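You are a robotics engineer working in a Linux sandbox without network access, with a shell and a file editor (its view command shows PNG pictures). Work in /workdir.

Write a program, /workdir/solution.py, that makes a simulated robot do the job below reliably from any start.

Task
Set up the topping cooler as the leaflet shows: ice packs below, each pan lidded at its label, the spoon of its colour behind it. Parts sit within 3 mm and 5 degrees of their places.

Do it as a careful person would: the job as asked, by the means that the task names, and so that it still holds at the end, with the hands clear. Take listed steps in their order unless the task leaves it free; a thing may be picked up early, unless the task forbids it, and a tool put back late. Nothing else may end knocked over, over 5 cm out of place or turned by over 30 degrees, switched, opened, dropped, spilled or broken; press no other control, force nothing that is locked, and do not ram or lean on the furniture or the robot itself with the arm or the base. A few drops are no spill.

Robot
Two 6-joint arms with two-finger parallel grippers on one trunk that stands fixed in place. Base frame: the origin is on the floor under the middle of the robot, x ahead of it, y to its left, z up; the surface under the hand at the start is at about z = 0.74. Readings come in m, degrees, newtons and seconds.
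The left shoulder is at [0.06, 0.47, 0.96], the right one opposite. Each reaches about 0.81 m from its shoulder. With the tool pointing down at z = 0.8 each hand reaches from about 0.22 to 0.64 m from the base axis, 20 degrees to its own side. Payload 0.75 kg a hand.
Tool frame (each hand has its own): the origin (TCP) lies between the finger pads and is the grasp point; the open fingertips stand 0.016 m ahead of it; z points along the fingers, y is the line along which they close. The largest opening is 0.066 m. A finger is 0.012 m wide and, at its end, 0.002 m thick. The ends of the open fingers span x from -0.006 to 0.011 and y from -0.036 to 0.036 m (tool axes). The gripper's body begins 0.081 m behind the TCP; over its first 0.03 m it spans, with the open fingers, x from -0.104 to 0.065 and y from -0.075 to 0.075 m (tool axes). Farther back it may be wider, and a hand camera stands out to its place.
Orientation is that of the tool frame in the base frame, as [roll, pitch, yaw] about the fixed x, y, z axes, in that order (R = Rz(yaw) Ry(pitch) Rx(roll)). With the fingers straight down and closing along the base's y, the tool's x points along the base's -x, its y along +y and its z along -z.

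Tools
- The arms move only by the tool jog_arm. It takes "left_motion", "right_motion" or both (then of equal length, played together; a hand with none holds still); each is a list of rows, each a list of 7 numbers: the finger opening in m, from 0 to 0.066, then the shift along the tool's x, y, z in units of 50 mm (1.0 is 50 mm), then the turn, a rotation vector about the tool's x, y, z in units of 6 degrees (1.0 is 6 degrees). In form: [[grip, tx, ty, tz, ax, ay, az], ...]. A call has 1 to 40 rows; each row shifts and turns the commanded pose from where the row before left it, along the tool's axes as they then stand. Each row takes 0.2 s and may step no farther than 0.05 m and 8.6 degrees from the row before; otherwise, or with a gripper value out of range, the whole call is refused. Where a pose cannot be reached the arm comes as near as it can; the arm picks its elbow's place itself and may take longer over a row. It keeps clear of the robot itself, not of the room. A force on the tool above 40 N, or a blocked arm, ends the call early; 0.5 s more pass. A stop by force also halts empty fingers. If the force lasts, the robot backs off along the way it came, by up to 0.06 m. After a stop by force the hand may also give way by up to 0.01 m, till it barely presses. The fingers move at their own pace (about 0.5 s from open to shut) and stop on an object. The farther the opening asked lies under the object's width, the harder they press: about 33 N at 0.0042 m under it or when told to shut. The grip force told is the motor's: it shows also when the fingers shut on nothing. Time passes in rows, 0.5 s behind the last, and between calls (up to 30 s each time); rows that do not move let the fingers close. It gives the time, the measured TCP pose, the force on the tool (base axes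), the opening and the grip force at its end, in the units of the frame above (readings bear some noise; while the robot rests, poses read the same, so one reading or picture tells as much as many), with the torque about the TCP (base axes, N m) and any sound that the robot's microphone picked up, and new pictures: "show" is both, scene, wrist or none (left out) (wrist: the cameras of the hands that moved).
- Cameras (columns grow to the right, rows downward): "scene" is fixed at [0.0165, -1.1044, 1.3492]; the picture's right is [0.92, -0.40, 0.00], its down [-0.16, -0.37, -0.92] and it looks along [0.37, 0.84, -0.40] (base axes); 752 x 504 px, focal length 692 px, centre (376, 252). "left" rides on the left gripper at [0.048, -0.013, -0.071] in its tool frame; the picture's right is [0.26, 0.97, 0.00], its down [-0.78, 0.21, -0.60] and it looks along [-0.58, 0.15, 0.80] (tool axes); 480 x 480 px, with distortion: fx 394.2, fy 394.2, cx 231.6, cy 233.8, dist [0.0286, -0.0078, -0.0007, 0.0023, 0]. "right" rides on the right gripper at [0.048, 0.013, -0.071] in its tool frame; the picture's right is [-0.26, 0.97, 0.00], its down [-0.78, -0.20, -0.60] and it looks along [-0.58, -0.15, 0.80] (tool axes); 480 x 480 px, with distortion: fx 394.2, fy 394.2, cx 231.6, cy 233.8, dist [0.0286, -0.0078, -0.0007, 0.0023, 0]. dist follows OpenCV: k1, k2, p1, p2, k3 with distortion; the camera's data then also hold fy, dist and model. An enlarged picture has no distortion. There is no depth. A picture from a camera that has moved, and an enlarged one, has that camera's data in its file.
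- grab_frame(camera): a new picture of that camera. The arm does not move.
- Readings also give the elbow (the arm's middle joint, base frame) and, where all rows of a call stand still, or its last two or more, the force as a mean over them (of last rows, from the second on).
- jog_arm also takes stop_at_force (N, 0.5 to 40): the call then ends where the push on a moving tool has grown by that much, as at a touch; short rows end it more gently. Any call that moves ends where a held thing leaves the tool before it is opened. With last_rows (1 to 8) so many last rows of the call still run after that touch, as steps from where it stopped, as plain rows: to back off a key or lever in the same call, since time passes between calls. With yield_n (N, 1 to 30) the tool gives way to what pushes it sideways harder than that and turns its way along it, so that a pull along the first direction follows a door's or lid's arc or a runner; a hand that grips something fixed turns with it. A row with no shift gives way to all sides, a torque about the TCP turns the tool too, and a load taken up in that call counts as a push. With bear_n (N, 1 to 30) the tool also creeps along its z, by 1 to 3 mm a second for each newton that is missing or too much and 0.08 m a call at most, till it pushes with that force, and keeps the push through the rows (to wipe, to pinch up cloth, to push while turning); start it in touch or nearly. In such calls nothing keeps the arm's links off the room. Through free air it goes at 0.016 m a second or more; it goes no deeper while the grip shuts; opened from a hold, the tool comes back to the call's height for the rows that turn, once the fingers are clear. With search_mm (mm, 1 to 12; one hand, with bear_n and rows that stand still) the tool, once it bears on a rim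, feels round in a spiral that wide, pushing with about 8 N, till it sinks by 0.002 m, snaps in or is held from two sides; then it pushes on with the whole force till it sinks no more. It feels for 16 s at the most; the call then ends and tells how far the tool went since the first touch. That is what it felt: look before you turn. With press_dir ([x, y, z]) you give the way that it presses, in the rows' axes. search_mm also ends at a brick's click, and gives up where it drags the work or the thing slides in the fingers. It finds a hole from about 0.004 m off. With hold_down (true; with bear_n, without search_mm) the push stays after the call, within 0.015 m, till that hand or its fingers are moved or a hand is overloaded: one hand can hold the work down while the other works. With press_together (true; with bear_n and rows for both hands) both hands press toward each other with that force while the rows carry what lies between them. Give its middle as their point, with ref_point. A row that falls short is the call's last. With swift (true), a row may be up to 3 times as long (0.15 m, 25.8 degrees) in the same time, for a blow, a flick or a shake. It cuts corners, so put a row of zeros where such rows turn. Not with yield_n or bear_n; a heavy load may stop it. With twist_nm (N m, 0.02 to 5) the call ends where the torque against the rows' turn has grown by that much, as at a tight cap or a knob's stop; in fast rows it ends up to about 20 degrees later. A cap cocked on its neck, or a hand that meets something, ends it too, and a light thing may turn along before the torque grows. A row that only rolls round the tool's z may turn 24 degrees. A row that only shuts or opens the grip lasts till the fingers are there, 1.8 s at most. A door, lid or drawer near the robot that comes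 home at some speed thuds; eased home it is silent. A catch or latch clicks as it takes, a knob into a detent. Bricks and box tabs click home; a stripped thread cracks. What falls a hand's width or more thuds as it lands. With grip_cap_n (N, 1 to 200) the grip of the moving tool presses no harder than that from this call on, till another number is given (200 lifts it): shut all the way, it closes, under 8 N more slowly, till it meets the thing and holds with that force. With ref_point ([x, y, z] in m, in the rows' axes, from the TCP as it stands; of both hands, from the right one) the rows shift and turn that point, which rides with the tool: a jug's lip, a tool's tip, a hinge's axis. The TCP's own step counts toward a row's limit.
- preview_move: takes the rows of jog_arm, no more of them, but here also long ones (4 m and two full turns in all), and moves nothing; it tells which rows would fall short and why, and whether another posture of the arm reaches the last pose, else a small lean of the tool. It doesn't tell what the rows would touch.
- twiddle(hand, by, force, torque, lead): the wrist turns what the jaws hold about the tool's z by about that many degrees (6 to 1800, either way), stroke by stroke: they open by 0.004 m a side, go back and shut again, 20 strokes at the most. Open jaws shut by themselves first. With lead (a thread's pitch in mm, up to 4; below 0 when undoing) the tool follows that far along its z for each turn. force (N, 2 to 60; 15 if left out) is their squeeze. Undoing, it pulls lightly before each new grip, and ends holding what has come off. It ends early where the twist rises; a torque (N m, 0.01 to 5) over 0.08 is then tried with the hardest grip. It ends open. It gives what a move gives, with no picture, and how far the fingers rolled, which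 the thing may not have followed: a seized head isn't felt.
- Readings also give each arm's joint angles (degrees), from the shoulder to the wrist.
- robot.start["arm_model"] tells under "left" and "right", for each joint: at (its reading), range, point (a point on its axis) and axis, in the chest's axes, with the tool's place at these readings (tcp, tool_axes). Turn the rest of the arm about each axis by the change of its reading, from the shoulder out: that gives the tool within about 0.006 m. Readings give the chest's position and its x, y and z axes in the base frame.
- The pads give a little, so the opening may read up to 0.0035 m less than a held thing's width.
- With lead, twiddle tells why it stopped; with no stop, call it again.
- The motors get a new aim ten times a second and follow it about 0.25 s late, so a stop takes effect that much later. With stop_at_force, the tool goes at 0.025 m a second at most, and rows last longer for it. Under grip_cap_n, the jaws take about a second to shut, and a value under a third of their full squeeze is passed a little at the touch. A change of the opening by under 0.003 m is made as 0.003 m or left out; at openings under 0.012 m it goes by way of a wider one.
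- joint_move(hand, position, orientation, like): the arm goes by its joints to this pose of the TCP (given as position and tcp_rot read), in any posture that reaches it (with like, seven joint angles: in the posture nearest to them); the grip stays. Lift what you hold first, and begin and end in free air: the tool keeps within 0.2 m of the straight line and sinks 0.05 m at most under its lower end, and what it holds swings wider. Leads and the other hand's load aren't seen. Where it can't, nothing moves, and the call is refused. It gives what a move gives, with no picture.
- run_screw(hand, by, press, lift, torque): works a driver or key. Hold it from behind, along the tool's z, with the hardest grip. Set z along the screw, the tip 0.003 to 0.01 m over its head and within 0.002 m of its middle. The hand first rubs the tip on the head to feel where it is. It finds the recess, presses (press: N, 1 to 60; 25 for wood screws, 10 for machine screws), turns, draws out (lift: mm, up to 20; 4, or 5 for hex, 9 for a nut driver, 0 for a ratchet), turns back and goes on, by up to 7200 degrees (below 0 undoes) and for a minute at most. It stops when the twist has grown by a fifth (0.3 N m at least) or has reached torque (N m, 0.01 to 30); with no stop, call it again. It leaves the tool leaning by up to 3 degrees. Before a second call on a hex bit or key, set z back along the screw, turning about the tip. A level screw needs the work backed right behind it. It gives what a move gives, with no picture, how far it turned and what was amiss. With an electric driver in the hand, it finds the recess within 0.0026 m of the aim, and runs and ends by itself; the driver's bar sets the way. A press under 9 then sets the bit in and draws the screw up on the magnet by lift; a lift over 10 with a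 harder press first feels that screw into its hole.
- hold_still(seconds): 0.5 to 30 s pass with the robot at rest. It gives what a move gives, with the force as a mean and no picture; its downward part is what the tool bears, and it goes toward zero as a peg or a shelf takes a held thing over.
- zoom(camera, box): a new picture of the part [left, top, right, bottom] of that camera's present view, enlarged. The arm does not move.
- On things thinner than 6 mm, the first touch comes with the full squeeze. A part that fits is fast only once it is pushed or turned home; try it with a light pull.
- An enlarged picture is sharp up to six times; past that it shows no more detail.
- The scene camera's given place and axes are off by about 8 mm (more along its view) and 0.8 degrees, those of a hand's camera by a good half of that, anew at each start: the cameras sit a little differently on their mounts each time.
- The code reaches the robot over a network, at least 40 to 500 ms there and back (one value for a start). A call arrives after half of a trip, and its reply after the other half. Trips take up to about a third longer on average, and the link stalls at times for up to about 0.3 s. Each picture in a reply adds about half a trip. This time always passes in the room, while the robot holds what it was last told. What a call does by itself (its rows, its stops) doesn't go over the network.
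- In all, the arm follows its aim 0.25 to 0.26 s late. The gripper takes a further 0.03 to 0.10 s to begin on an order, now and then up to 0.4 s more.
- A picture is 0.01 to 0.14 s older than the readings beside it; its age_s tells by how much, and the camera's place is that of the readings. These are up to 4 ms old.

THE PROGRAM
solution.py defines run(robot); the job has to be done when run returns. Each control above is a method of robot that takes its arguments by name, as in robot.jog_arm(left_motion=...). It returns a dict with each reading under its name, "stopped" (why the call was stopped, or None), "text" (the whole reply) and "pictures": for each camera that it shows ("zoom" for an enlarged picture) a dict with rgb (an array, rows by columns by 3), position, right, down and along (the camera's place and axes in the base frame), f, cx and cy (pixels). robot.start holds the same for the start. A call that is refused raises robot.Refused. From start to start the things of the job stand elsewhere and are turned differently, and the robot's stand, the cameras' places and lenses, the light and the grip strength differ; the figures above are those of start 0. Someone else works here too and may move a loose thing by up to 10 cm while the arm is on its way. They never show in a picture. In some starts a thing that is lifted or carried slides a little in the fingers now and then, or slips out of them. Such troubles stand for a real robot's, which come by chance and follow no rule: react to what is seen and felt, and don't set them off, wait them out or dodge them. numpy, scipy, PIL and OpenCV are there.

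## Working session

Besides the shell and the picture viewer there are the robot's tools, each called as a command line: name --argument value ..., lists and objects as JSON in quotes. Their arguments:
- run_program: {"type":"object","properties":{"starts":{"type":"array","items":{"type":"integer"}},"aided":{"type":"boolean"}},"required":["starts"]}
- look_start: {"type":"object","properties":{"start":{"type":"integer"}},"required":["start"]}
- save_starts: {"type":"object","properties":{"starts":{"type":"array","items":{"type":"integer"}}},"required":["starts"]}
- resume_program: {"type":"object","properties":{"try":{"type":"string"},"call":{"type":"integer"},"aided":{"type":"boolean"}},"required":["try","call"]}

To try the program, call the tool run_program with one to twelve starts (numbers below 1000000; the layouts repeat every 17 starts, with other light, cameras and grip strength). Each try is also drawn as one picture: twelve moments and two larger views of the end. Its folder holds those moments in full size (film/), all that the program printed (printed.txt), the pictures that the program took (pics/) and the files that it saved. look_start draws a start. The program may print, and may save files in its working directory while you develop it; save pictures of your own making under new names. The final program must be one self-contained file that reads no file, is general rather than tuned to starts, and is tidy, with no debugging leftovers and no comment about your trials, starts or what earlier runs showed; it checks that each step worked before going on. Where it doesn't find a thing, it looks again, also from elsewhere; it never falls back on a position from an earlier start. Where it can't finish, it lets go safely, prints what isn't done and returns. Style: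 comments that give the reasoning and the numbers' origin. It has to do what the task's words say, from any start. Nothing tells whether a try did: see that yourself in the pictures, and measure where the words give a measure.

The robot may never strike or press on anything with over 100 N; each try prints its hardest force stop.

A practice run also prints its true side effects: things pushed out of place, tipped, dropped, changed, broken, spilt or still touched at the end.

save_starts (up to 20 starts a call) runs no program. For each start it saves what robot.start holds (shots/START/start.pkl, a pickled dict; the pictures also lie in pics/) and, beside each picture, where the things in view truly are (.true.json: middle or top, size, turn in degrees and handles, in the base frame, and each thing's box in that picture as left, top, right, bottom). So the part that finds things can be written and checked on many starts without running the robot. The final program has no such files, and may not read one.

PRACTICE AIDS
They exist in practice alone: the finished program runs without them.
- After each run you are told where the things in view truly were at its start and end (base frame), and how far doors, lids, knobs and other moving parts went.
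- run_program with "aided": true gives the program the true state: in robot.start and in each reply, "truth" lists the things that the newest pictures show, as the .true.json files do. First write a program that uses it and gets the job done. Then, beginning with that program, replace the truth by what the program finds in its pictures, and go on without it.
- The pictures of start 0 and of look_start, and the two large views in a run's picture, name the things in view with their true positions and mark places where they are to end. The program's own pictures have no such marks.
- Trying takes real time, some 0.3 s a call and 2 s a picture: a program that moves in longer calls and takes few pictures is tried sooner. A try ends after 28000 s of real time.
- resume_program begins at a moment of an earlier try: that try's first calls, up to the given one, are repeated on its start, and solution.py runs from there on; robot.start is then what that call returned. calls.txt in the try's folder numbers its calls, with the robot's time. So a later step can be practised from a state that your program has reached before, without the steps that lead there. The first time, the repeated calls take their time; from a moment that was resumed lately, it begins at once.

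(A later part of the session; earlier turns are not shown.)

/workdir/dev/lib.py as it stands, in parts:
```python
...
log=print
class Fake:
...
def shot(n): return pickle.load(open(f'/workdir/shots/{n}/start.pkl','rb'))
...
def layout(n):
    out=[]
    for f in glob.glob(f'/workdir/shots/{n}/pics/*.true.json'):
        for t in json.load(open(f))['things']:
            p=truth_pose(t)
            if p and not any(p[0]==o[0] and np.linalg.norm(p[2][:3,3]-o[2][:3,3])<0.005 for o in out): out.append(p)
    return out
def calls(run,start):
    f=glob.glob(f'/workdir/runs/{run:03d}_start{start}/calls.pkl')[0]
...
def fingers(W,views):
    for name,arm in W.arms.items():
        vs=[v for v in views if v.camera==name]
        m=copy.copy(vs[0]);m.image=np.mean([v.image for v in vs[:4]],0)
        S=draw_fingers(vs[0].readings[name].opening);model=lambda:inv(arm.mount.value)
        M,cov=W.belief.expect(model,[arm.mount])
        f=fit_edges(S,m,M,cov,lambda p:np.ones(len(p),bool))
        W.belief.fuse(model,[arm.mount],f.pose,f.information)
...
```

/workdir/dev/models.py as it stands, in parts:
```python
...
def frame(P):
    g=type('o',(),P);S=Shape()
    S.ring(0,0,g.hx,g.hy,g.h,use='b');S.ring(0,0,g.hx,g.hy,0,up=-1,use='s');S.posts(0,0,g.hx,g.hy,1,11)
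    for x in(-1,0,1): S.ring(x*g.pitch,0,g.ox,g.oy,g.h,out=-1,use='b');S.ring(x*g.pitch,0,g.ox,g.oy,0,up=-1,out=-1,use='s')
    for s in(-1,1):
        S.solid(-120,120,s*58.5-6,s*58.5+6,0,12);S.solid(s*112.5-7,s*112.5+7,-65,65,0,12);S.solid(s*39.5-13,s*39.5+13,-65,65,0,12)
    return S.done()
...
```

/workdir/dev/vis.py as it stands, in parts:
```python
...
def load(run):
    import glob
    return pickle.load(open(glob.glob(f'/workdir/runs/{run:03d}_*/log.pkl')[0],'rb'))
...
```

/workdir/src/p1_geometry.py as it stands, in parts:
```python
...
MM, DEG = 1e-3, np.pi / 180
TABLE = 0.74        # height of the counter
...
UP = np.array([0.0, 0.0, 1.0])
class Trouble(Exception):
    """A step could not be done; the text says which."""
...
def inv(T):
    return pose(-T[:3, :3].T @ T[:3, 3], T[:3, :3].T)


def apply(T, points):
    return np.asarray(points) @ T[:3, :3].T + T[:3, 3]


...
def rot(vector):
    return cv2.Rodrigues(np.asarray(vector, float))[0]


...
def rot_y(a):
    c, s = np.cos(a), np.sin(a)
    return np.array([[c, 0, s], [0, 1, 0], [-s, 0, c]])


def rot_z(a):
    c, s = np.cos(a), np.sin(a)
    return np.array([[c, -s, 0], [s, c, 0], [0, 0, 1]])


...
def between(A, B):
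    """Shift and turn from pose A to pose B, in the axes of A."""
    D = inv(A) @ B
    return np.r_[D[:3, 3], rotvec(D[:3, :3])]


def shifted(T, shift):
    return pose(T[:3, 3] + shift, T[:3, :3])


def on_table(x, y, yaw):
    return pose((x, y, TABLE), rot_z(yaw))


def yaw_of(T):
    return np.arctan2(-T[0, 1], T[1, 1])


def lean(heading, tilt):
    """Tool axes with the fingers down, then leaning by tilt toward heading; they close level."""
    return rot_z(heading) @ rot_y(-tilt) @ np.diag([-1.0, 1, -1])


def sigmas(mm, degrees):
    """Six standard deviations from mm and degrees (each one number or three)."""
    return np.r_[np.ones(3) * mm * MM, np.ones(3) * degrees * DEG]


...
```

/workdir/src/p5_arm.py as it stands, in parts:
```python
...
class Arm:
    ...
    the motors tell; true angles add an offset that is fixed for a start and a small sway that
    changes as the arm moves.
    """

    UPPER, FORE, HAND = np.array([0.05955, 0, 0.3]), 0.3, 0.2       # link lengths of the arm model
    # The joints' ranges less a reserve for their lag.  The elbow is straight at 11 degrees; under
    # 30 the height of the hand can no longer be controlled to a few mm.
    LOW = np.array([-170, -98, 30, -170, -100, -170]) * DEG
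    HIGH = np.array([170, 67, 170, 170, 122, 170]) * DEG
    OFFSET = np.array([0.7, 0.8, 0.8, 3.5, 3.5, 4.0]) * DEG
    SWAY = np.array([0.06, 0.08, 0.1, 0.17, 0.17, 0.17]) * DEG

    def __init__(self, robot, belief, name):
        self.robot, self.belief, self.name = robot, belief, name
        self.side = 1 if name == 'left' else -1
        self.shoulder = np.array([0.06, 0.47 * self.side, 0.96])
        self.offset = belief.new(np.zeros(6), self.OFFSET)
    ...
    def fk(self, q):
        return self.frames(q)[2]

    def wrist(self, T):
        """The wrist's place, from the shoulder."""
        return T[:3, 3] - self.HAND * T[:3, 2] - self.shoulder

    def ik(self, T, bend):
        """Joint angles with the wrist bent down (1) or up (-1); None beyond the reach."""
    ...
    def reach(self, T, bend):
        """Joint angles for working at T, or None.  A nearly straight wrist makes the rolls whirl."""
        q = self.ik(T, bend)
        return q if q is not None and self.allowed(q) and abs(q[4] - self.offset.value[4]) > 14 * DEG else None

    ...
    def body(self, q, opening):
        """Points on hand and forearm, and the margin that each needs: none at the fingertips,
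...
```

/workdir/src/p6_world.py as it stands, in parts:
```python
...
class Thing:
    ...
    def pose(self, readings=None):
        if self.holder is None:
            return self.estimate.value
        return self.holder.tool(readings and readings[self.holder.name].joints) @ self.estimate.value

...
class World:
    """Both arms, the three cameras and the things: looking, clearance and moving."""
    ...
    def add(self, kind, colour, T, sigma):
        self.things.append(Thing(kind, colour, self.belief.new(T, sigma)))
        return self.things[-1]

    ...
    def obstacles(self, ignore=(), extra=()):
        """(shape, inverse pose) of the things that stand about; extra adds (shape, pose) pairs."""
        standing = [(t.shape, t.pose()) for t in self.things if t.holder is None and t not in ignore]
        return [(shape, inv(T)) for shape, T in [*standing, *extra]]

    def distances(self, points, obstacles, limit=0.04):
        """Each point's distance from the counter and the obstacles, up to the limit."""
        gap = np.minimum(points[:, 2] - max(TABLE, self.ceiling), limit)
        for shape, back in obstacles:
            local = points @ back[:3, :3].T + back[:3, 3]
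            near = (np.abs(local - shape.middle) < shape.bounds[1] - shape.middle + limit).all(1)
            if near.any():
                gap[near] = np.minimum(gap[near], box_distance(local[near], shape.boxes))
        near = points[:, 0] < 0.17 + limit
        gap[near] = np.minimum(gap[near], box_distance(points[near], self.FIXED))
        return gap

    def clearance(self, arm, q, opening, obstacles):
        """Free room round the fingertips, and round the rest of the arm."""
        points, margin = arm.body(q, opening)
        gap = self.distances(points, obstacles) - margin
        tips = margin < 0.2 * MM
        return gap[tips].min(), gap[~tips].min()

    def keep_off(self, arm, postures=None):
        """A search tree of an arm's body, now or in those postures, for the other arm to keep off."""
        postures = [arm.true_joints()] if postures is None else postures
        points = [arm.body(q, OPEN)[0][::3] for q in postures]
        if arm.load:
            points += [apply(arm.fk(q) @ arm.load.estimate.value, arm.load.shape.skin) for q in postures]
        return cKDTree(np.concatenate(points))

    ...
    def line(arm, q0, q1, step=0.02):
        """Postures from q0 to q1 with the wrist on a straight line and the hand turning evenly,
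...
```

View /workdir/dev/m1.png

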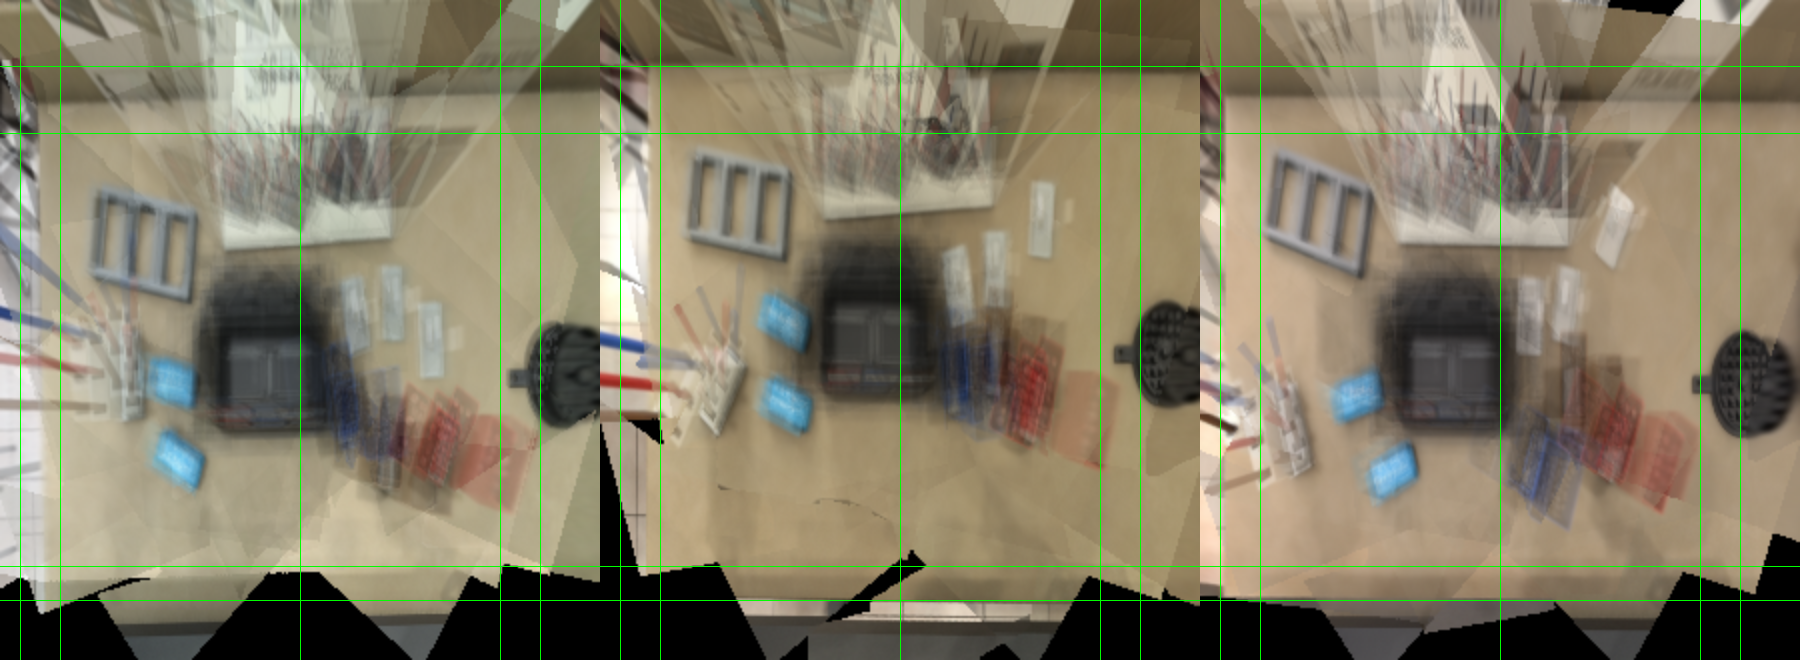

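```bash
cd /workdir && cat > src/p8_plan.py <<'E'
# ---------------------------------------------------------------------------- planning

# tool: its pose in the thing's frame; width: of what it grips; opening: to come and go with.
Grip = namedtuple('Grip', 'tool width opening cost')
# A way to have the fingers on a thing that is at a pose.
Stance = namedtuple('Stance', 'cost arm grip thing joints')
HALF_TURN = pose(rotation=rot_z(np.pi))
LOOK, NEAR = 0.055, 0.024       # heights over a grip for the first and the last look


def make_grips(x, y, z, heading, width, opening, cost=0.0, tilts=range(-60, 61, 10)):
    """Grips with the fingertips' lowest corner at (x, y, z) mm, in all tilts and from both ends."""
    grips = []
    for turn, tilt in itertools.product((0, 180), tilts):
        R = lean((heading + turn) * DEG, tilt * DEG)
        tip = np.array([x, y, z + 5 * abs(np.sin(tilt * DEG))])     # the tips are 10 mm wide
        grips.append(Grip(pose((tip - R @ (2.25, 0, 16)) * MM, R), width * MM, opening * MM, cost))
    return grips


# Grips cost more the farther they are from a part's middle, as it may then turn in the fingers.
GRIPS = {
    # The tips stay 3 mm over the cooler's ribs.
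    'ice pack': [g for x in (-24, -12, 0, 12, 24) for g in make_grips(x, 0, 9, 0, 54, 66, (x / 20) ** 2)],
    # By a cross bar; an end bar or a rail serves only to fetch a frame that lies far away.
    'frame': [g for x in (-39.5, 39.5) for y in (-36, -24, -12, 0, 12, 24, 36)
              for g in make_grips(x, y, 3.5, 90, 28.2, 42, (y / 24) ** 2)]
             + [g for y in (-58.2, 58.2) for g in make_grips(0, y, 3.5, 0, 13.6, 30, 4)],
    # By the collar, with the tips 8 mm over the frame.
    'pan': [g for x in (-14, 0, 14) for g in make_grips(x, 0, 42, 0, 58, 66, (x / 14) ** 2)],
    'lid': [g for x in (-6, 0, 6) for g in make_grips(x, 0, 13.5, 0, 14, 34, (x / 12) ** 2)],
    # By the handle's end, the tips ending at its axis so that it can also be laid on the counter.
    'spoon': [g for z in (112, 100) for g in make_grips(0, 0, z, 0, 12, 30, (112 - z) / 12, range(-70, 71, 10))],
}
# Heights over its seat, mm, at which a part is still free: for a look, and just over its guides.
ENTRY = {'ice pack': (66, 10), 'frame': (34, 17), 'pan': (52, 37), 'lid': (26, 9), 'spoon': (78, 63)}


def strain(arm, q):
    """What speaks against a posture: a stretched arm is limp, a straight wrist unsteady, a joint
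    near its end leaves no room to correct, and a camera that looks level sees little."""
    read = (q - arm.offset.value) / DEG
    spare = np.minimum(read - arm.LOW / DEG, arm.HIGH / DEG - read)
    T = arm.fk(q)
    return (max(55 - read[2], 0) ** 2 / 250 + max(30 - abs(read[4]), 0) ** 2 / 200
            + (np.maximum(12 - spare[3:], 0) ** 2).sum() / 100 + 3 * (1 + T[2, 2])
            + 2 * (1 + (T @ arm.mount.value)[2, 2]) + 0.5 * (q[4] < 0))


class Planner:
    """Chooses hand, grip and, if no one grip serves for taking and placing, a spot in between."""

    def __init__(self, world, thing):
        self.world, self.thing = world, thing
        self.obstacles = world.obstacles([thing])
        self.grips = [(arm, grip) for arm in world.arms.values() for grip in GRIPS[thing.kind]]

    def stances(self, T, grips, rise, extra=0.0):
        """The reachable stances at a pose of the thing, cheapest first; clearance is not yet checked."""
        found = []
        for arm, grip in grips:
            tool = T @ grip.tool
            if tool[2, 2] > -0.3 or np.linalg.norm(arm.wrist(tool)) > 0.6:
                continue
            for bend in (1, -1):
                q = arm.reach(tool, bend)
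                above = None if q is None else arm.reach(shifted(tool, UP * rise), bend)
                if above is not None and np.abs(above - q).max() < 60 * DEG:
                    found.append(Stance(extra + (strain(arm, q) + strain(arm, above)) / 2, arm, grip, T, q))
        return sorted(found, key=lambda s: s.cost + s.grip.cost)

    def cleared(self, stance):
        """The stance with the cost of narrow gaps added, or None if the hand would touch something."""
        own = [(self.thing.shape, inv(stance.thing))]
        points, margin = stance.arm.body(stance.joints, stance.grip.opening)
        gap = self.world.distances(points, self.obstacles, 0.015)
        # The open fingers are close to the thing itself by design, and it is measured from nearby.
        gap = np.minimum(gap, self.world.distances(points, own, 0.015) + 1.5 * MM) - margin
        tips, rest = gap[margin < 0.2 * MM].min(), gap[margin >= 0.2 * MM].min()
        if min(tips, rest) < 0.4 * MM:
            return None
        return stance._replace(cost=stance.cost + (max(2.5 * MM - tips, 0) + max(4 * MM - rest, 0)) / (2 * MM))

    def best(self, stances, count):
        return list(itertools.islice(filter(None, map(self.cleared, stances)), count))

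    def pair(self, takes, gives):
        """The cheapest (cost, take, give) with one hand and grip.  A pan must stay level between them."""
        pairs = [(a.cost + b.cost + a.grip.cost + np.abs(a.joints - b.joints).max() / 4, a, b)
                 for a in takes for b in gives if a.arm is b.arm and a.grip is b.grip]
        for cost, a, b in sorted(pairs, key=lambda p: p[0]):
            if self.thing.kind != 'pan' or self.world.line(a.arm, a.joints, b.joints):
                return cost, a, b
        return None

    def spots(self):
        """Free poses on the counter in front of the robot, with 20 mm all round."""
        spoon = self.thing.kind == 'spoon'
        rests = (LYING, LYING @ HALF_TURN) if spoon else (np.eye(4),)
        for y, x in itertools.product((0, 0.06, -0.06, 0.12, -0.12, 0.2, -0.2, 0.3, -0.3, 0.4), (0.3, 0.35, 0.4, 0.46)):
            for yaw, rest in itertools.product(range(0, 360, 30), rests):
                T = on_table(x, y, yaw * DEG) @ rest
                points = apply(T, self.thing.shape.skin)
                # The counter's near edge is at x = 0.15 to 0.2.
                if points[:, 0].min() > 0.23 and self.world.distances(points + UP * 0.02, self.obstacles).min() > 0.0199 \
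                        and self.world.distances(points, self.obstacles, floor=False).min() > 0.02:
                    yield T

    def plan(self, targets, impatience=0.0):
        """The next (take, give, final): straight to one of the (pose, cost) targets, or to a spot."""
        entry = ENTRY[self.thing.kind][0] * MM
        takes = self.best(self.stances(self.thing.pose(), self.grips, max(LOOK, entry - 0.01)), 400)
        gives = self.best(sorted([s for T, cost in targets for s in self.stances(T, self.grips, entry, cost)],
                                 key=lambda s: s.cost + s.grip.cost), 400)
        if not takes or not gives:
            raise Trouble(f"no hand can {'place' if takes else 'take'} the {self.thing.name}")
        direct = self.pair(takes, gives)
        bound, best = (direct[0] - 5 - impatience, (*direct[1:], True)) if direct else (np.inf, None)
        takes, gives = (self.varied(stances) for stances in (takes, gives))
        least = min(s.cost + s.grip.cost for s in gives)
        floor = least + min(s.cost + s.grip.cost for s in takes)
        for T in self.spots():
            if bound < floor + 2.5:     # no two legs can be much cheaper
                break
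            first = self.leg(takes, T, False)
            if first and first[0] + least < bound:
                # If no second leg exists, a spot near the middle at least brings the part within reach.
                second = self.leg(gives, T, True)
                cost = first[0] + (second[0] if second else 50 + 50 * abs(T[1, 3]))
                if cost < bound:
                    bound, best = cost, (*first[1:], False)
        if best is None:
            raise Trouble(f'there is no free spot to change the grip on the {self.thing.name}')
        log('  plan', self.thing.name, round(bound, 1), direct and round(direct[0], 1))
        return best

    @staticmethod
    def varied(stances):
        """The best few for each hand."""
        ranked = sorted(stances, key=lambda s: s.cost + s.grip.cost)
        return [s for name in ('left', 'right') for s in [s for s in ranked if s.arm.name == name][:8]]

    def leg(self, known, T, leaving):
        """The cheapest leg between one of the known stances and the thing at T."""
        grips = list({(s.arm.name, id(s.grip)): (s.arm, s.grip) for s in known}.values())
        there = self.best(self.stances(T, grips, LOOK), 4)
        return self.pair(there, known) if leaving else self.pair(known, there)


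E
python - <<'E'
s=open('/workdir/src/p6_world.py').read()
s=s.replace('''    def distances(self, points, obstacles, limit=0.04):
        """Each point's distance from the counter and the obstacles, up to the limit."""
        gap = np.minimum(points[:, 2] - max(TABLE, self.ceiling), limit)
''','''    def distances(self, points, obstacles, limit=0.04, floor=True):
        """Each point's distance from the obstacles and (with floor) the counter, up to the limit."""
        gap = np.minimum(points[:, 2] - (self.ceiling if floor else 0), limit)
''')
a=s.index("    def clearance(self");b=s.index("    def keep_off")
s=s[:a]+s[b:]
open('/workdir/src/p6_world.py','w').write(s)
s=open('/workdir/src/p8_plan.py').read()
s=s.replace('''                if points[:, 0].min() > 0.23 and self.world.distances(points + UP * 0.02, self.obstacles).min() > 0.0199 \\
                        and self.world.distances(points, self.obstacles, floor=False).min() > 0.02:
''','''                if points[:, 0].min() > 0.23 and self.world.distances(points, self.obstacles, floor=False).min() > 0.02:
''')
open('/workdir/src/p8_plan.py','w').write(s)
E
cat > dev/t18.py <<'E'
from lib import *
import lib
lib.log=lambda *a:0
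def world(s):
    W=World(Fake(shot(s)));W.ceiling=TABLE;L=layout(s)
    if not any(k=='stand' for k,_,_ in L):
        T=[T for k,c,T in L if (k,c)==('spoon','red')][0];y=np.arctan2(T[1,0],T[0,0]);L.append(('stand',None,on_table(T[0,3],T[1,3],y)@pose((0.0017,0,0))))
    for k,c,T in L: W.add(k,c,T,sigmas(1,1))
    c=[t for t in W.things if t.kind=='cooler'][0];W.add('leaflet',None,on_table(c.pose()[0,3]+.275,c.pose()[1,3]-.1,0),sigmas(1,1))
    for a in W.arms.values(): a.joints=a.ik(pose((0.30,0.44*a.side,1.17),lean(0,10*DEG)),1)
    return W,c
def desc(s):
    T=s.arm.fk(s.joints);return f"c={s.cost:.1f} tilt={np.arccos(-T[2,2])/DEG:.0f}{'F' if T[2,0]>0 else ''} q={(s.joints/DEG).round().astype(int)}"
if __name__=='__main__':
  for s in map(int,sys.argv[1:]):
    W,c=world(s);C=c.pose();P=lambda x,y,z,yaw=0:C@pose(np.array([x,y,z])*MM,rot_z(yaw*DEG))
    get=lambda k,col=None:[t for t in W.things if t.kind==k and t.colour==col]
    Y=dict(red=79,blue=0,brown=-79)
    ice=sorted(get('ice pack'),key=lambda t:t.pose()[0,3]);lids=sorted(get('lid'),key=lambda t:t.pose()[0,3])
    jobs=[(ice[0],P(-14,-58,12,90)),(ice[1],P(-14,58,12,90)),(get('frame')[0],P(-14,0,58,90))]+[(get('pan',k)[0],P(-14,y,36)) for k,y in Y.items()]+[(t,P(-14,y,90)) for t,y in zip(lids,Y.values())]+[(get('spoon',k)[0],P(76,Y[k],12)) for k in('brown','red','blue')]
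    print('== layout',s,C[:2,3])
    for t,T in jobs:
        tg=[(T,0),(T@HALF_TURN,0)] if t.kind!='spoon' else [(shifted(T@pose(rotation=rot_z(y*DEG)),UP*h*MM),h/10+abs(y)/10) for h in(0,12,24) for y in (0,)]
        for n in range(4):
            t0=time.time()
            try: a,b,fin=Planner(W,t).plan(tg,3*n)
            except Trouble as e: print('   FAIL',e);break
            print(f"{t.name:11s} {a.arm.name:5s} g={a.grip.cost:.1f} {desc(a)} -> {'seat+%.0f'%((b.thing[2,3]-T[2,3])/MM) if fin else b.thing[:2,3].round(2)} {desc(b)} {time.time()-t0:.1f}s")
            t.estimate.value=b.thing
            if fin: break
        t.estimate.value=T
E
cd dev; python t18.py 0 3
```

```text
== layout 0 [0.544 0.07 ]
ice pack    left  g=0.4 c=0.4 tilt=30F q=[-44  36 103  35  56  47] -> seat+0 c=0.8 tilt=30F q=[ -36   63   46  -29   56 -112] 0.8s
ice pack    left  g=0.0 c=0.3 tilt=20F q=[-28  47  76  21  64  62] -> seat+0 c=0.3 tilt=20F q=[ -30   52   65  -21   55 -108] 0.9s
frame       left  g=0.0 c=1.7 tilt=30 q=[-4 62 51 -4 38  7] -> seat+0 c=1.6 tilt=30 q=[-45  43  75  31  43 -64] 0.9s
red pan     right g=0.0 c=0.3 tilt=10F q=[  22   18  122  -13   34 -121] -> [0.3 0. ] c=0.3 tilt=10F q=[  67   43   76  -11   58 -108] 0.4s
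red pan     left  g=0.0 c=0.3 tilt=10F q=[-67  43  76  11  58 108] -> seat+0 c=0.3 tilt=10F q=[-37  45  65   7  63 141] 0.5s
blue pan    right g=0.0 c=0.3 tilt=10F q=[  43   44   74   -7   54 -143] -> [0.3 0. ] c=0.3 tilt=10F q=[  67   43   76  -11   58 -108] 0.3s
blue pan    left  g=0.0 c=0.3 tilt=20F q=[-71  42  81  24  54  96] -> seat+0 c=0.4 tilt=20F q=[-45  51  54  16  62 129] 0.5s
brown pan   right g=0.0 c=0.4 tilt=30F q=[ 48  24 119 -55  30 -78] -> seat+0 c=1.7 tilt=30F q=[  52   60   40  -26   63 -119] 0.4s
lid         right g=0.0 c=0.3 tilt=20F q=[  17   39   93   -9   29 -159] -> [0.3 0. ] c=0.3 tilt=20F q=[ 71  45  81 -25  50 -94] 0.3s
lid         left  g=0.0 c=0.3 tilt=10F q=[-67  46  76  11  54 107] -> seat+0 c=0.3 tilt=10F q=[-37  43  63   7  66 141] 0.5s
lid         right g=0.0 c=0.5 tilt=20F q=[  33   60   49   -8   52 -156] -> [0.3 0. ] c=0.3 tilt=20F q=[ 71  45  81 -25  50 -94] 0.3s
lid         left  g=0.0 c=0.3 tilt=20F q=[-71  45  81  25  50  94] -> seat+0 c=0.4 tilt=20F q=[-45  50  52  16  65 130] 0.5s
lid         right g=0.0 c=1.0 tilt=40F q=[  28   48   84  -56   21 -105] -> seat+0 c=0.8 tilt=40F q=[  54   54   51  -39   56 -108] 0.3s
brown spoon left  g=0.0 c=1.2 tilt=35F q=[-12  10 125  38  15 130] -> [ 0.35 -0.26] c=3.6 tilt=50 q=[-58  61  63 -67  26  87] 2.7s
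brown spoon right g=0.0 c=0.3 tilt=20F q=[ 54  45  83 -12  69 -30] -> seat+24 c=9.2 tilt=70 q=[ 52  63  42 -76  50  93] 0.1s
red spoon   left  g=0.0 c=0.5 tilt=25F q=[ -9  19 106  10  31 160] -> seat+0 c=0.6 tilt=30F q=[-35  47  56  21  54 135] 0.2s
blue spoon  left  g=1.0 c=0.9 tilt=35F q=[ -8  24 105  23  18 148] -> seat+0 c=2.0 tilt=40F q=[-44  57  43  33  54 122] 0.1s
== layout 3 [0.594 0.07 ]
   FAIL no hand can place the ice pack
ice pack    left  g=0.0 c=0.9 tilt=20F q=[-11  63  44 -20  77 -77] -> seat+0 c=1.1 tilt=20F q=[ -27   63   42  -19   67 -111] 0.6s
frame       left  g=0.2 c=2.0 tilt=40F q=[  -1   65   49   -9   27 -168] -> seat+0 c=1.2 tilt=40F q=[ -44   46   75 -133  -38  -77] 1.3s
red pan     right g=0.0 c=0.3 tilt=10F q=[16 38 85  6 65 32] -> [0.3 0. ] c=0.3 tilt=10F q=[59 50 62  9 74 56] 0.4s
red pan     left  g=0.0 c=0.3 tilt=20F q=[-71  42  81  24  54  96] -> seat+0 c=0.3 tilt=20F q=[-36  48  60  14  56 138] 0.5s
blue pan    right g=0.0 c=0.3 tilt=10F q=[  38   50   63   -6   59 -145] -> [0.3 0. ] c=0.3 tilt=10F q=[  67   43   76  -11   58 -108] 0.3s
blue pan    left  g=0.0 c=0.4 tilt=30F q=[-75  42  84  38  52  83] -> seat+0 c=0.8 tilt=30F q=[-44  56  48  25  56 125] 0.5s
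brown pan   right g=1.0 c=0.7 tilt=40F q=[ 37  36 101 -68  28 -79] -> seat+0 c=2.9 tilt=40F q=[  52   63   38  -37   57 -114] 0.2s
lid         right g=0.0 c=0.7 tilt=40F q=[  33   61   56  -28   28 -139] -> [0.3 0. ] c=0.7 tilt=40F q=[ 78  47  86 -53  52 -66] 0.4s
lid         left  g=0.0 c=0.3 tilt=20F q=[-71  45  81  25  50  94] -> seat+0 c=0.3 tilt=20F q=[-36  46  59  13  59 139] 1.0s
lid         right g=0.0 c=0.6 tilt=30F q=[  25   62   48  -18   43 -145] -> [0.3 0. ] c=0.4 tilt=30F q=[ 75  45  84 -39  50 -80] 0.2s
lid         left  g=0.0 c=0.4 tilt=30F q=[-75  45  84  39  50  80] -> seat+0 c=0.8 tilt=30F q=[-44  54  47  24  59 127] 0.5s
lid         right g=0.0 c=2.7 tilt=50F q=[  15   63   56  -52   19 -117] -> seat+0 c=1.7 tilt=50F q=[  53   60   44  -50   52 -104] 0.2s
   FAIL no hand can place the brown spoon
red spoon   left  g=0.0 c=0.6 tilt=35F q=[  7  14 119 -50  29 -99] -> seat+0 c=1.8 tilt=40F q=[ -34   53   49 -150  -47  -49] 0.2s
blue spoon  left  g=0.0 c=1.4 tilt=55F q=[   8   21  122 -104   34  -47] -> seat+0 c=3.4 tilt=60F q=[-43  61  44  62  43 101] 0.2s
```

```bash
cd /workdir && sed -i 's/HIGH = np.array(\[170, 67, /HIGH = np.array([170, 68.5, /' src/p5_arm.py && python - <<'E'
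s=open('/workdir/src/p8_plan.py').read()
s=s.replace('''def strain(arm''','''def releases(kind, seat):
    """(pose, cost) at which a part may be let go so that it ends on its seat.

    Far seats are out of reach unless the hand leans farther toward the robot than a square grip
    allows: an ice pack may be set down on one long edge, and a spoon turned a little in its slot
    and left to slide the last of the way.
    """
    if kind == 'spoon':
        return [(shifted(seat @ pose(rotation=rot_z(yaw * DEG)), UP * high * MM), high / 10 + abs(yaw) / 3)
                for high in (0, 12, 24) for yaw in (0, 6, -6, 12, -12)]
    found = []
    for roll in (0, 4, -4, 8, -8, 12, -12) if kind == 'ice pack' else (0,):
        edge = pose((0, -np.sign(roll) * 23 * MM, 4 * MM))      # the axis of its rounded lower edge
        T = seat @ edge @ pose(rotation=rot((roll * DEG, 0, 0))) @ inv(edge)
        found += [(T, abs(roll) / 2), (T @ HALF_TURN, abs(roll) / 2)]
    return found


def strain(arm''')
open('/workdir/src/p8_plan.py','w').write(s)
s=open('/workdir/dev/t18.py').read()
a=s.index("        tg=");b=s.index("        for n in range(4)")
s=s[:a]+"        tg=releases(t.kind,T)\n"+s[b:]
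s=s.replace("'seat+%.0f'%((b.thing[2,3]-T[2,3])/MM)","'seat+%.0f/%.0f'%((b.thing[2,3]-T[2,3])/MM,min(np.linalg.norm(between(X,b.thing)[3:]) for X in (T,T@HALF_TURN))/DEG)")
open('/workdir/dev/t18.py','w').write(s)
E
cd dev; export OMP_NUM_THREADS=1 OPENBLAS_NUM_THREADS=1; (python t18.py 0 1 2 3 4 5 6 7 > o1.txt & python t18.py 8 9 10 11 12 13 14 15 16 > o2.txt; wait); cat o1.txt o2.txt | awk '/==/||/FAIL/||/c=[3-9]/||/c=[1-9][0-9]/||/g=[2-9]/' | cut -c1-170; grep -c . o1.txt o2.txt
```

```text
== layout 0 [0.544 0.07 ]
brown spoon left  g=0.0 c=1.9 tilt=55F q=[-15  12 137 145  27  21] -> seat+24/12 c=8.9 tilt=60F q=[-49  58  45  58  38 108] 0.6s
== layout 1 [ 0.544 -0.03 ]
red pan     right g=1.0 c=1.2 tilt=50F q=[ -1  22 144 156  37   7] -> seat+0/0 c=3.1 tilt=50F q=[  61   68   34  -50   60 -100] 0.3s
   FAIL there is no free spot to change the grip on the brown spoon
red spoon   left  g=1.0 c=2.1 tilt=55F q=[-24  12 142 163  30   9] -> seat+12/0 c=3.8 tilt=60F q=[-49  56  55  68  45  90] 0.5s
blue spoon  left  g=0.0 c=4.6 tilt=65 q=[-23  18 136 -13 -40   6] -> seat+24/12 c=13.2 tilt=70 q=[-52  63  42  76  38 -89] 1.7s
== layout 2 [0.544 0.07 ]
frame       left  g=4.0 c=2.4 tilt=40F q=[-12  67  44   8  29 168] -> [0.3  0.12] c=0.8 tilt=40F q=[ -49   28  136 -120   29  -23] 1.0s
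brown spoon left  g=0.0 c=3.1 tilt=55F q=[-19  -4 164 148  37  13] -> seat+24/12 c=8.9 tilt=60F q=[-49  58  45  58  38 108] 0.4s
== layout 3 [0.594 0.07 ]
   FAIL no hand can place the ice pack
   FAIL there is no free spot to change the grip on the brown spoon
blue spoon  left  g=0.0 c=1.4 tilt=55F q=[   8   21  122 -104   34  -47] -> seat+0/0 c=3.4 tilt=60F q=[-43  61  44  62  43 101] 0.4s
== layout 4 [0.544 0.12 ]
   FAIL no hand can take the lid
== layout 5 [0.544 0.12 ]
frame       left  g=4.0 c=0.5 tilt=30F q=[  -5   62   52  -12   38 -157] -> [0.3 0. ] c=1.1 tilt=30F q=[ -63   35  108  -53   16 -104] 0.8s
== layout 6 [0.544 0.02 ]
frame       left  g=4.0 c=1.4 tilt=40F q=[ -13   65   49 -148  -34  -49] -> [0.3 0. ] c=0.8 tilt=40F q=[-48  43  96 -72  27 -75] 1.0s
blue pan    right g=0.0 c=0.7 tilt=40F q=[ 56  26 121 -80  32 -55] -> seat+0/0 c=3.2 tilt=40F q=[  56   64   37  -38   61 -110] 0.4s
lid         right g=0.0 c=3.1 tilt=50F q=[  23   44   99 -126   19  -39] -> seat+0/0 c=1.5 tilt=50F q=[ 58  59  47 -52  56 -98] 0.3s
   FAIL there is no free spot to change the grip on the brown spoon
red spoon   left  g=1.0 c=1.4 tilt=25 q=[ -6  13 118   4  24  -8] -> seat+0/12 c=6.9 tilt=30 q=[-37  54  45  15  55 -31] 1.8s
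blue spoon  left  g=0.0 c=4.7 tilt=65 q=[ -7  20 134  -8 -38   4] -> seat+24/0 c=8.6 tilt=70 q=[-52  60  48  79  49 -96] 1.3s
== layout 7 [ 0.594 -0.03 ]
   FAIL no hand can place the ice pack
   FAIL there is no free spot to change the grip on the brown spoon
red spoon   left  g=0.0 c=1.5 tilt=55F q=[-22  21 120 112  29  45] -> seat+0/6 c=5.5 tilt=60F q=[-44  62  43  59  38 106] 0.3s
blue spoon  right g=0.0 c=0.4 tilt=30F q=[ 56  52  73 -16  82 -28] -> seat+12/12 c=10.5 tilt=60 q=[ 43  62  39 -52  34  64] 0.5s
== layout 8 [0.544 0.07 ]
frame       left  g=4.0 c=1.1 tilt=30F q=[-12  61  54   8  36 166] -> [0.35 0.  ] c=1.1 tilt=30F q=[-57  38 101 132 -22  75] 1.4s
brown spoon left  g=0.0 c=1.4 tilt=55F q=[-21   6 148 126  36  26] -> seat+24/12 c=8.9 tilt=60F q=[-49  58  45  58  38 108] 0.4s
o1.txt:137
o2.txt:18Traceback (most recent call last):
  File "/workdir/dev/t18.py", line 16, in <module>
    W,c=world(s);C=c.pose();P=lambda x,y,z,yaw=0:C@pose(np.array([x,y,z])*MM,rot_z(yaw*DEG))
        ~~~~~^^^
  File "/workdir/dev/t18.py", line 9, in world
    c=[t for t in W.things if t.kind=='cooler'][0];W.add('leaflet',None,on_table(c.pose()[0,3]+.275,c.pose()[1,3]-.1,0),sigmas(1,1))
      ~~~~~~~~~~~~~~~~~~~~~~~~~~~~~~~~~~~~~~~~~^^^
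IndexError: list index out of range
/workdir/dev/t18.py:13: RuntimeWarning: invalid value encountered in arccos
  T=s.arm.fk(s.joints);return f"c={s.cost:.1f} tilt={np.arccos(-T[2,2])/DEG:.0f}{'F' if T[2,0]>0 else ''} q={(s.joints/DEG).round().astype(int)}"
```

```bash
cd /workdir/dev; python - <<'E'
from lib import *
for n in range(17):
    L=layout(n)
    print(n,' '.join(f"{k[:3]}({T[0,3]:.2f},{T[1,3]:.2f},{(yaw_of(T)/DEG+90)%180-90:.0f})" for k,c,T in sorted(L,key=lambda l:l[0]) if k in('lid','frame','cooler','ice pack')))
E
grep -h "start 9\|^start" -A1 ../runs/00*/printed.txt | head -3; ls ../pics ../start0; python - <<'E'
import pickle
s=pickle.load(open('/workdir/shots/9/start.pkl','rb'));print(s.keys())
E
```

```text
0 coo(0.54,0.07,0) fra(0.73,0.37,81) ice(0.41,0.29,65) ice(0.52,0.30,79) lid(0.62,-0.14,13) lid(0.63,-0.24,1) lid(0.58,-0.34,3)
1 coo(0.54,-0.03,0) fra(0.76,0.31,44) ice(0.36,0.10,37) ice(0.48,0.20,77) lid(0.63,-0.23,2) lid(0.64,-0.34,-2) lid(0.75,-0.42,1)
2 coo(0.54,0.07,0) fra(0.77,0.39,-6) ice(0.42,0.28,73) ice(0.54,0.32,61) lid(0.58,-0.13,-26) lid(0.72,-0.24,2) lid(0.65,-0.35,-28)
3 coo(0.59,0.07,0) fra(0.78,0.40,83) ice(0.48,0.28,73) ice(0.61,0.28,71) lid(0.67,-0.13,13) lid(0.69,-0.23,0) lid(0.76,-0.34,-5)
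4 coo(0.54,0.12,0) fra(0.72,0.48,-82) ice(0.35,0.24,-14) ice(0.54,0.34,-68) lid(0.64,-0.09,0) lid(0.64,-0.18,3) lid(0.70,-0.29,34)
5 coo(0.54,0.12,0) fra(0.75,0.44,-20) ice(0.42,0.34,89) ice(0.53,0.37,-67) lid(0.60,-0.09,-2) lid(0.64,-0.17,-6) lid(0.72,-0.29,18)
6 coo(0.54,0.02,0) fra(0.77,0.32,14) ice(0.48,0.28,88) ice(0.55,0.25,-90) lid(0.59,-0.18,-14) lid(0.62,-0.29,3) lid(0.70,-0.40,-5)
7 coo(0.59,-0.03,0) fra(0.74,0.35,-75) ice(0.52,0.23,73) ice(0.61,0.20,-90) lid(0.62,-0.21,-3) lid(0.69,-0.34,1) lid(0.58,-0.47,17)
8 coo(0.54,0.07,0) fra(0.72,0.40,-3) ice(0.36,0.29,-68) ice(0.53,0.28,-75) lid(0.64,-0.13,4) lid(0.65,-0.22,1) lid(0.63,-0.36,21)
9 fra(0.75,0.33,86) ice(0.39,0.15,84) ice(0.56,0.29,37) lid(0.62,-0.18,1) lid(0.65,-0.27,0) lid(0.77,-0.36,13)
10 coo(0.54,-0.03,0) fra(0.75,0.33,88) ice(0.36,0.19,-58) ice(0.56,0.19,-82) lid(0.59,-0.22,-4) lid(0.62,-0.31,1) lid(0.69,-0.42,-25)
11 coo(0.54,0.02,0) fra(0.73,0.38,-12) ice(0.44,0.24,-60) ice(0.55,0.27,-84) lid(0.61,-0.19,5) lid(0.63,-0.28,7) lid(0.64,-0.42,22)
12 coo(0.54,0.12,0) fra(0.76,0.45,76) ice(0.39,0.26,-68) ice(0.50,0.35,-76) lid(0.62,-0.07,-2) lid(0.63,-0.16,-10) lid(0.75,-0.28,-30)
13 coo(0.54,0.07,0) fra(0.74,0.33,-75) ice(0.42,0.30,-50) ice(0.55,0.30,-77) lid(0.63,-0.14,14) lid(0.64,-0.23,0) lid(0.69,-0.37,-57)
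14 coo(0.54,-0.03,0) fra(0.74,0.35,-65) ice(0.36,0.15,60) ice(0.54,0.24,85) lid(0.63,-0.24,-11) lid(0.63,-0.34,-7) lid(0.57,-0.46,3)
15 coo(0.54,0.12,0) fra(0.77,0.50,-54) ice(0.37,0.29,60) ice(0.48,0.33,73) lid(0.65,-0.08,23) lid(0.66,-0.18,0) lid(0.64,-0.31,66)
16 fra(0.76,0.27,-25) ice(0.35,0.16,71) ice(0.50,0.20,-65) lid(0.63,-0.22,14) lid(0.64,-0.33,0) lid(0.54,-0.48,20)
../pics:

../start0:
pics
dict_keys(['stopped', 'text', 'time_s', 'left_position', 'left_tcp_rot', 'left_contact_force', 'left_torque', 'left_gripper_width', 'left_finger_force', 'left_joint angles', 'left_elbow', 'right_position', 'right_tcp_rot', 'right_contact_force', 'right_torque', 'right_gripper_width', 'right_finger_force', 'right_joint angles', 'right_elbow', 'chest position', 'chest axes', 'pictures', 'arm_model'])
```

look_start --start 4

```text
time_s: 0.0
left_position: [0.3392, 0.0971, 0.9718]
left_tcp_rot: [178.9, -0.8, 179.9]
left_contact_force: [0.4, 0.0, -0.9]
left_torque: [0.0, 0.02, -0.02]
left_gripper_width: 0.0661
left_finger_force: 0.1
left_joint angles: [53.2, 23.3, 0.0, 74.5, 0.0, 83.6, 53.0]
left_elbow: [0.164, 0.3309, 1.212]
right_position: [0.3134, -0.1642, 1.0448]
right_tcp_rot: [-179.1, -0.8, -179.9]
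right_contact_force: [0.7, -0.4, 0.7]
right_torque: [-0.02, 0.02, -0.02]
right_gripper_width: 0.0661
right_finger_force: 0.0
right_joint angles: [50.3, 8.1, 0.0, 82.7, 0.1, 90.4, 50.1]
right_elbow: [0.1248, -0.3921, 1.2491]
chest position: [-0.0001, 0.0, 0.9601]
chest axes: [[1.0, 0.0, 0.0], [0.0, 1.0, 0.0], [0.0, 0.0, 1.0]]
pictures: runs/011_start4/pics/000_scene.png, runs/011_start4/pics/000_right.png, runs/011_start4/pics/000_left.png
```

```bash
cd /workdir/dev; python - <<'E'
s=open('lib.py').read()
s=s.replace("    return out\n","    if not any(o[0]=='cooler' for o in out): out.append(('cooler',None,on_table(.544,{9:.02,16:-.03}[n],0)))\n    return out\n",1)
open('lib.py','w').write(s)
E
cat > t19.py <<'E'
from t18 import *
for s in (3,7):
    W,c=world(s);C=c.pose();seat=C@pose(np.array([-14,-58,12])*MM,rot_z(90*DEG))
    t=[t for t in W.things if t.kind=='ice pack'][0];P=Planner(W,t);out=[]
    for T,cost in releases('ice pack',seat)[::2]:
      for x in (-42,-36,-24,-12,0,12,24,36,42):
        for g in make_grips(x,0,9,0,54,66,tilts=range(-60,61,5)):
          for arm in W.arms.values():
            for b in(1,-1):
                q=arm.reach(T@g.tool,b)
                if q is None: continue
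                pts,m=arm.body(q,.066);gap=W.distances(pts,P.obstacles,.015)-m;k=gap.argmin()
                out.append((round(gap[k]/MM,1),arm.name,x,cost*2,round(np.arccos(-g.tool[2,2])/DEG),(T@g.tool)[2,0]>0,(q/DEG).round(),(apply(inv(T@g.tool),pts[k])/MM).round()))
    out.sort(key=lambda o:-o[0]);print(s,len(out))
    for o in out[:14]: print(*o)
E
python t19.py
```

```text
3 568
1.5 left 42 4.0 30 False [-31.  68.  34. -27.  61.  69.] [ 28. -56. -46.]
1.5 left 42 4.0 30 False [ -31.   68.   34.  153.  -61. -111.] [ 28. -56. -46.]
0.9 left 42 4.0 30 True [ -31.   67.   36.  -27.   60. -110.] [-89.  23. -99.]
0.9 left 42 4.0 30 True [-31.  67.  36. 153. -60.  70.] [-89.  23. -99.]
-0.4 left 42 8.0 20 True [ -35.   68.   31.  -13.   63. -119.] [ -8.  53. -30.]
-0.4 left 42 8.0 20 True [-35.  68.  31. 167. -63.  61.] [ -8.  53. -30.]
-1.2 left 24 4.0 40 False [-30.  68.  38. -40.  55.  79.] [ 28. -56. -46.]
-1.2 left 24 4.0 40 False [ -30.   68.   38.  140.  -55. -101.] [ 28. -56. -46.]
-1.2 left 36 4.0 40 False [-29.  66.  43. -41.  54.  82.] [ 28. -56. -46.]
-1.2 left 36 4.0 40 False [-29.  66.  43. 139. -54. -98.] [ 28. -56. -46.]
-1.2 left 42 4.0 40 False [-29.  65.  45. -42.  54.  83.] [ 28. -56. -46.]
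-1.2 left 42 4.0 40 False [-29.  65.  45. 138. -54. -97.] [ 28. -56. -46.]
-1.2 left 24 8.0 30 False [-34.  67.  36. -25.  56.  69.] [ 28. -56. -46.]
-1.2 left 24 8.0 30 False [ -34.   67.   36.  155.  -56. -111.] [ 28. -56. -46.]
7 1535
3.1 right 12 0.0 30 True [ 29.  68.  35.  29.  65. 109.] [ -3. -33.  16.]
3.1 right 12 0.0 30 True [  29.   68.   35. -151.  -65.  -71.] [ -3. -33.  16.]
3.0 right 0 0.0 25 True [ 29.  68.  33.  24.  68. 112.] [ -3. -33.  16.]
3.0 right 0 0.0 25 True [  29.   68.   33. -156.  -68.  -68.] [ -3. -33.  16.]
2.3 right -24 4.0 10 True [ 32.  68.  31.   7.  73. 120.] [ -3. -33.  16.]
2.3 right -12 4.0 15 False [ 32.  67.  32.  11.  70. -61.] [ 7. 33. 16.]
2.3 right -12 4.0 15 False [  32.   67.   32. -169.  -70.  119.] [ 7. 33. 16.]
2.3 right -12 4.0 20 False [ 31.  64.  40.  17.  63. -66.] [ 7. 33. 16.]
2.3 right -12 4.0 20 False [  31.   64.   40. -163.  -63.  114.] [ 7. 33. 16.]
2.3 right -12 4.0 20 True [ 30.  63.  42.  17.  63. 113.] [ -3. -33.  16.]
2.3 right -12 4.0 20 True [  30.   63.   42. -163.  -63.  -67.] [ -3. -33.  16.]
2.3 right -12 4.0 15 True [ 32.  66.  34.  11.  69. 118.] [ -3. -33.  16.]
2.3 right -12 4.0 15 True [  32.   66.   34. -169.  -69.  -62.] [ -3. -33.  16.]
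2.3 right 0 4.0 20 False [ 32.  66.  35.  16.  66. -64.] [ 7. 33. 16.]
```

```bash
cd /workdir/dev; cat > t19.py <<'E'
from t18 import *
for s,y in ((3,-58),(7,58)):
    W,c=world(s);C=c.pose();seat=C@pose(np.array([-14,y,12])*MM,rot_z(90*DEG))
    t=[t for t in W.things if t.kind=='ice pack'][0];P=Planner(W,t)
    for pitch,roll in itertools.product((0,5,10,15),(0,4,8,12)):
      out=[]
      for sg in(1,-1):
       edge = pose((-sg*48.5*MM, -np.sign(-roll) * 23 * MM, 4 * MM))
       T = seat @ edge @ pose(rotation=rot((-roll * DEG, 0, 0))@rot_y(-sg*pitch*DEG)) @ inv(edge)
       for x in (12,24,32,40):
        for g in make_grips(x*sg,0,9,0,54,64,tilts=range(-60,61,5)):
          for arm in W.arms.values():
                q=arm.reach(T@g.tool,1)
                if q is None: continue
                pts,m=arm.body(q,.064);gap=W.distances(pts,P.obstacles,.015)-m;k=gap.argmin();rest=gap[m>.0002].min()
                out.append((round(gap[k]/MM,1),round(rest/MM,1),arm.name,x,round(np.arccos(-(T@g.tool)[2,2])/DEG),(T@g.tool)[2,0]>0,(q/DEG).round()[1:3],(apply(inv(T@g.tool),pts[k])/MM).round()))
      out=[o for o in out if o[0]>.4];out.sort(key=lambda o:-min(o[1],4)+o[3]/20+o[6][0]/2)
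      print(s,pitch,roll,len(out),*(out[0] if out else ''))
E
python t19.py
```

```text
3 0 0 0
3 0 4 0
3 0 8 0
3 0 12 0
3 5 0 1 2.5 2.5 left 40 45 False [67. 41.] [ 28.  55. -46.]
3 5 4 4 3.8 3.8 left 40 35 False [65. 40.] [ 18. -52. -30.]
3 5 8 8 0.6 0.6 left 40 36 False [62. 48.] [ 14. -52. -30.]
3 5 12 0
3 10 0 5 6.9 6.9 left 40 45 False [67. 40.] [ 28.  55. -46.]
3 10 4 10 5.7 5.7 left 40 40 False [64. 44.] [ 18. -52. -30.]
3 10 8 19 4.9 4.9 left 40 26 True [64. 38.] [-15.  52. -36.]
3 10 12 3 1.1 1.1 left 40 23 True [62. 41.] [-15.  52. -36.]
3 15 0 3 9.6 9.6 left 40 45 False [66. 40.] [ 28.  55. -46.]
3 15 4 12 5.6 5.6 left 40 45 False [62. 48.] [ 28. -55. -46.]
3 15 8 27 4.5 4.5 left 40 36 False [60. 48.] [ 28. -55. -46.]
3 15 12 16 3.7 3.7 left 40 23 True [61. 41.] [-13.  52. -30.]
7 0 0 0
7 0 4 0
7 0 8 0
7 0 12 0
7 5 0 0
7 5 4 0
7 5 8 0
7 5 12 0
7 10 0 0
7 10 4 0
7 10 8 6 1.7 1.7 left 12 26 True [68. 32.] [-24.  55. -46.]
7 10 12 3 1.1 1.1 left 32 19 True [64. 37.] [-18.  36. -30.]
7 15 0 0
7 15 4 2 1.7 1.7 left 24 30 True [67. 34.] [-20.  37. -36.]
7 15 8 25 4.2 4.2 left 24 26 True [64. 38.] [-20.  37. -36.]
7 15 12 17 3.7 3.7 left 32 19 True [63. 37.] [-13.  52. -30.]
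```

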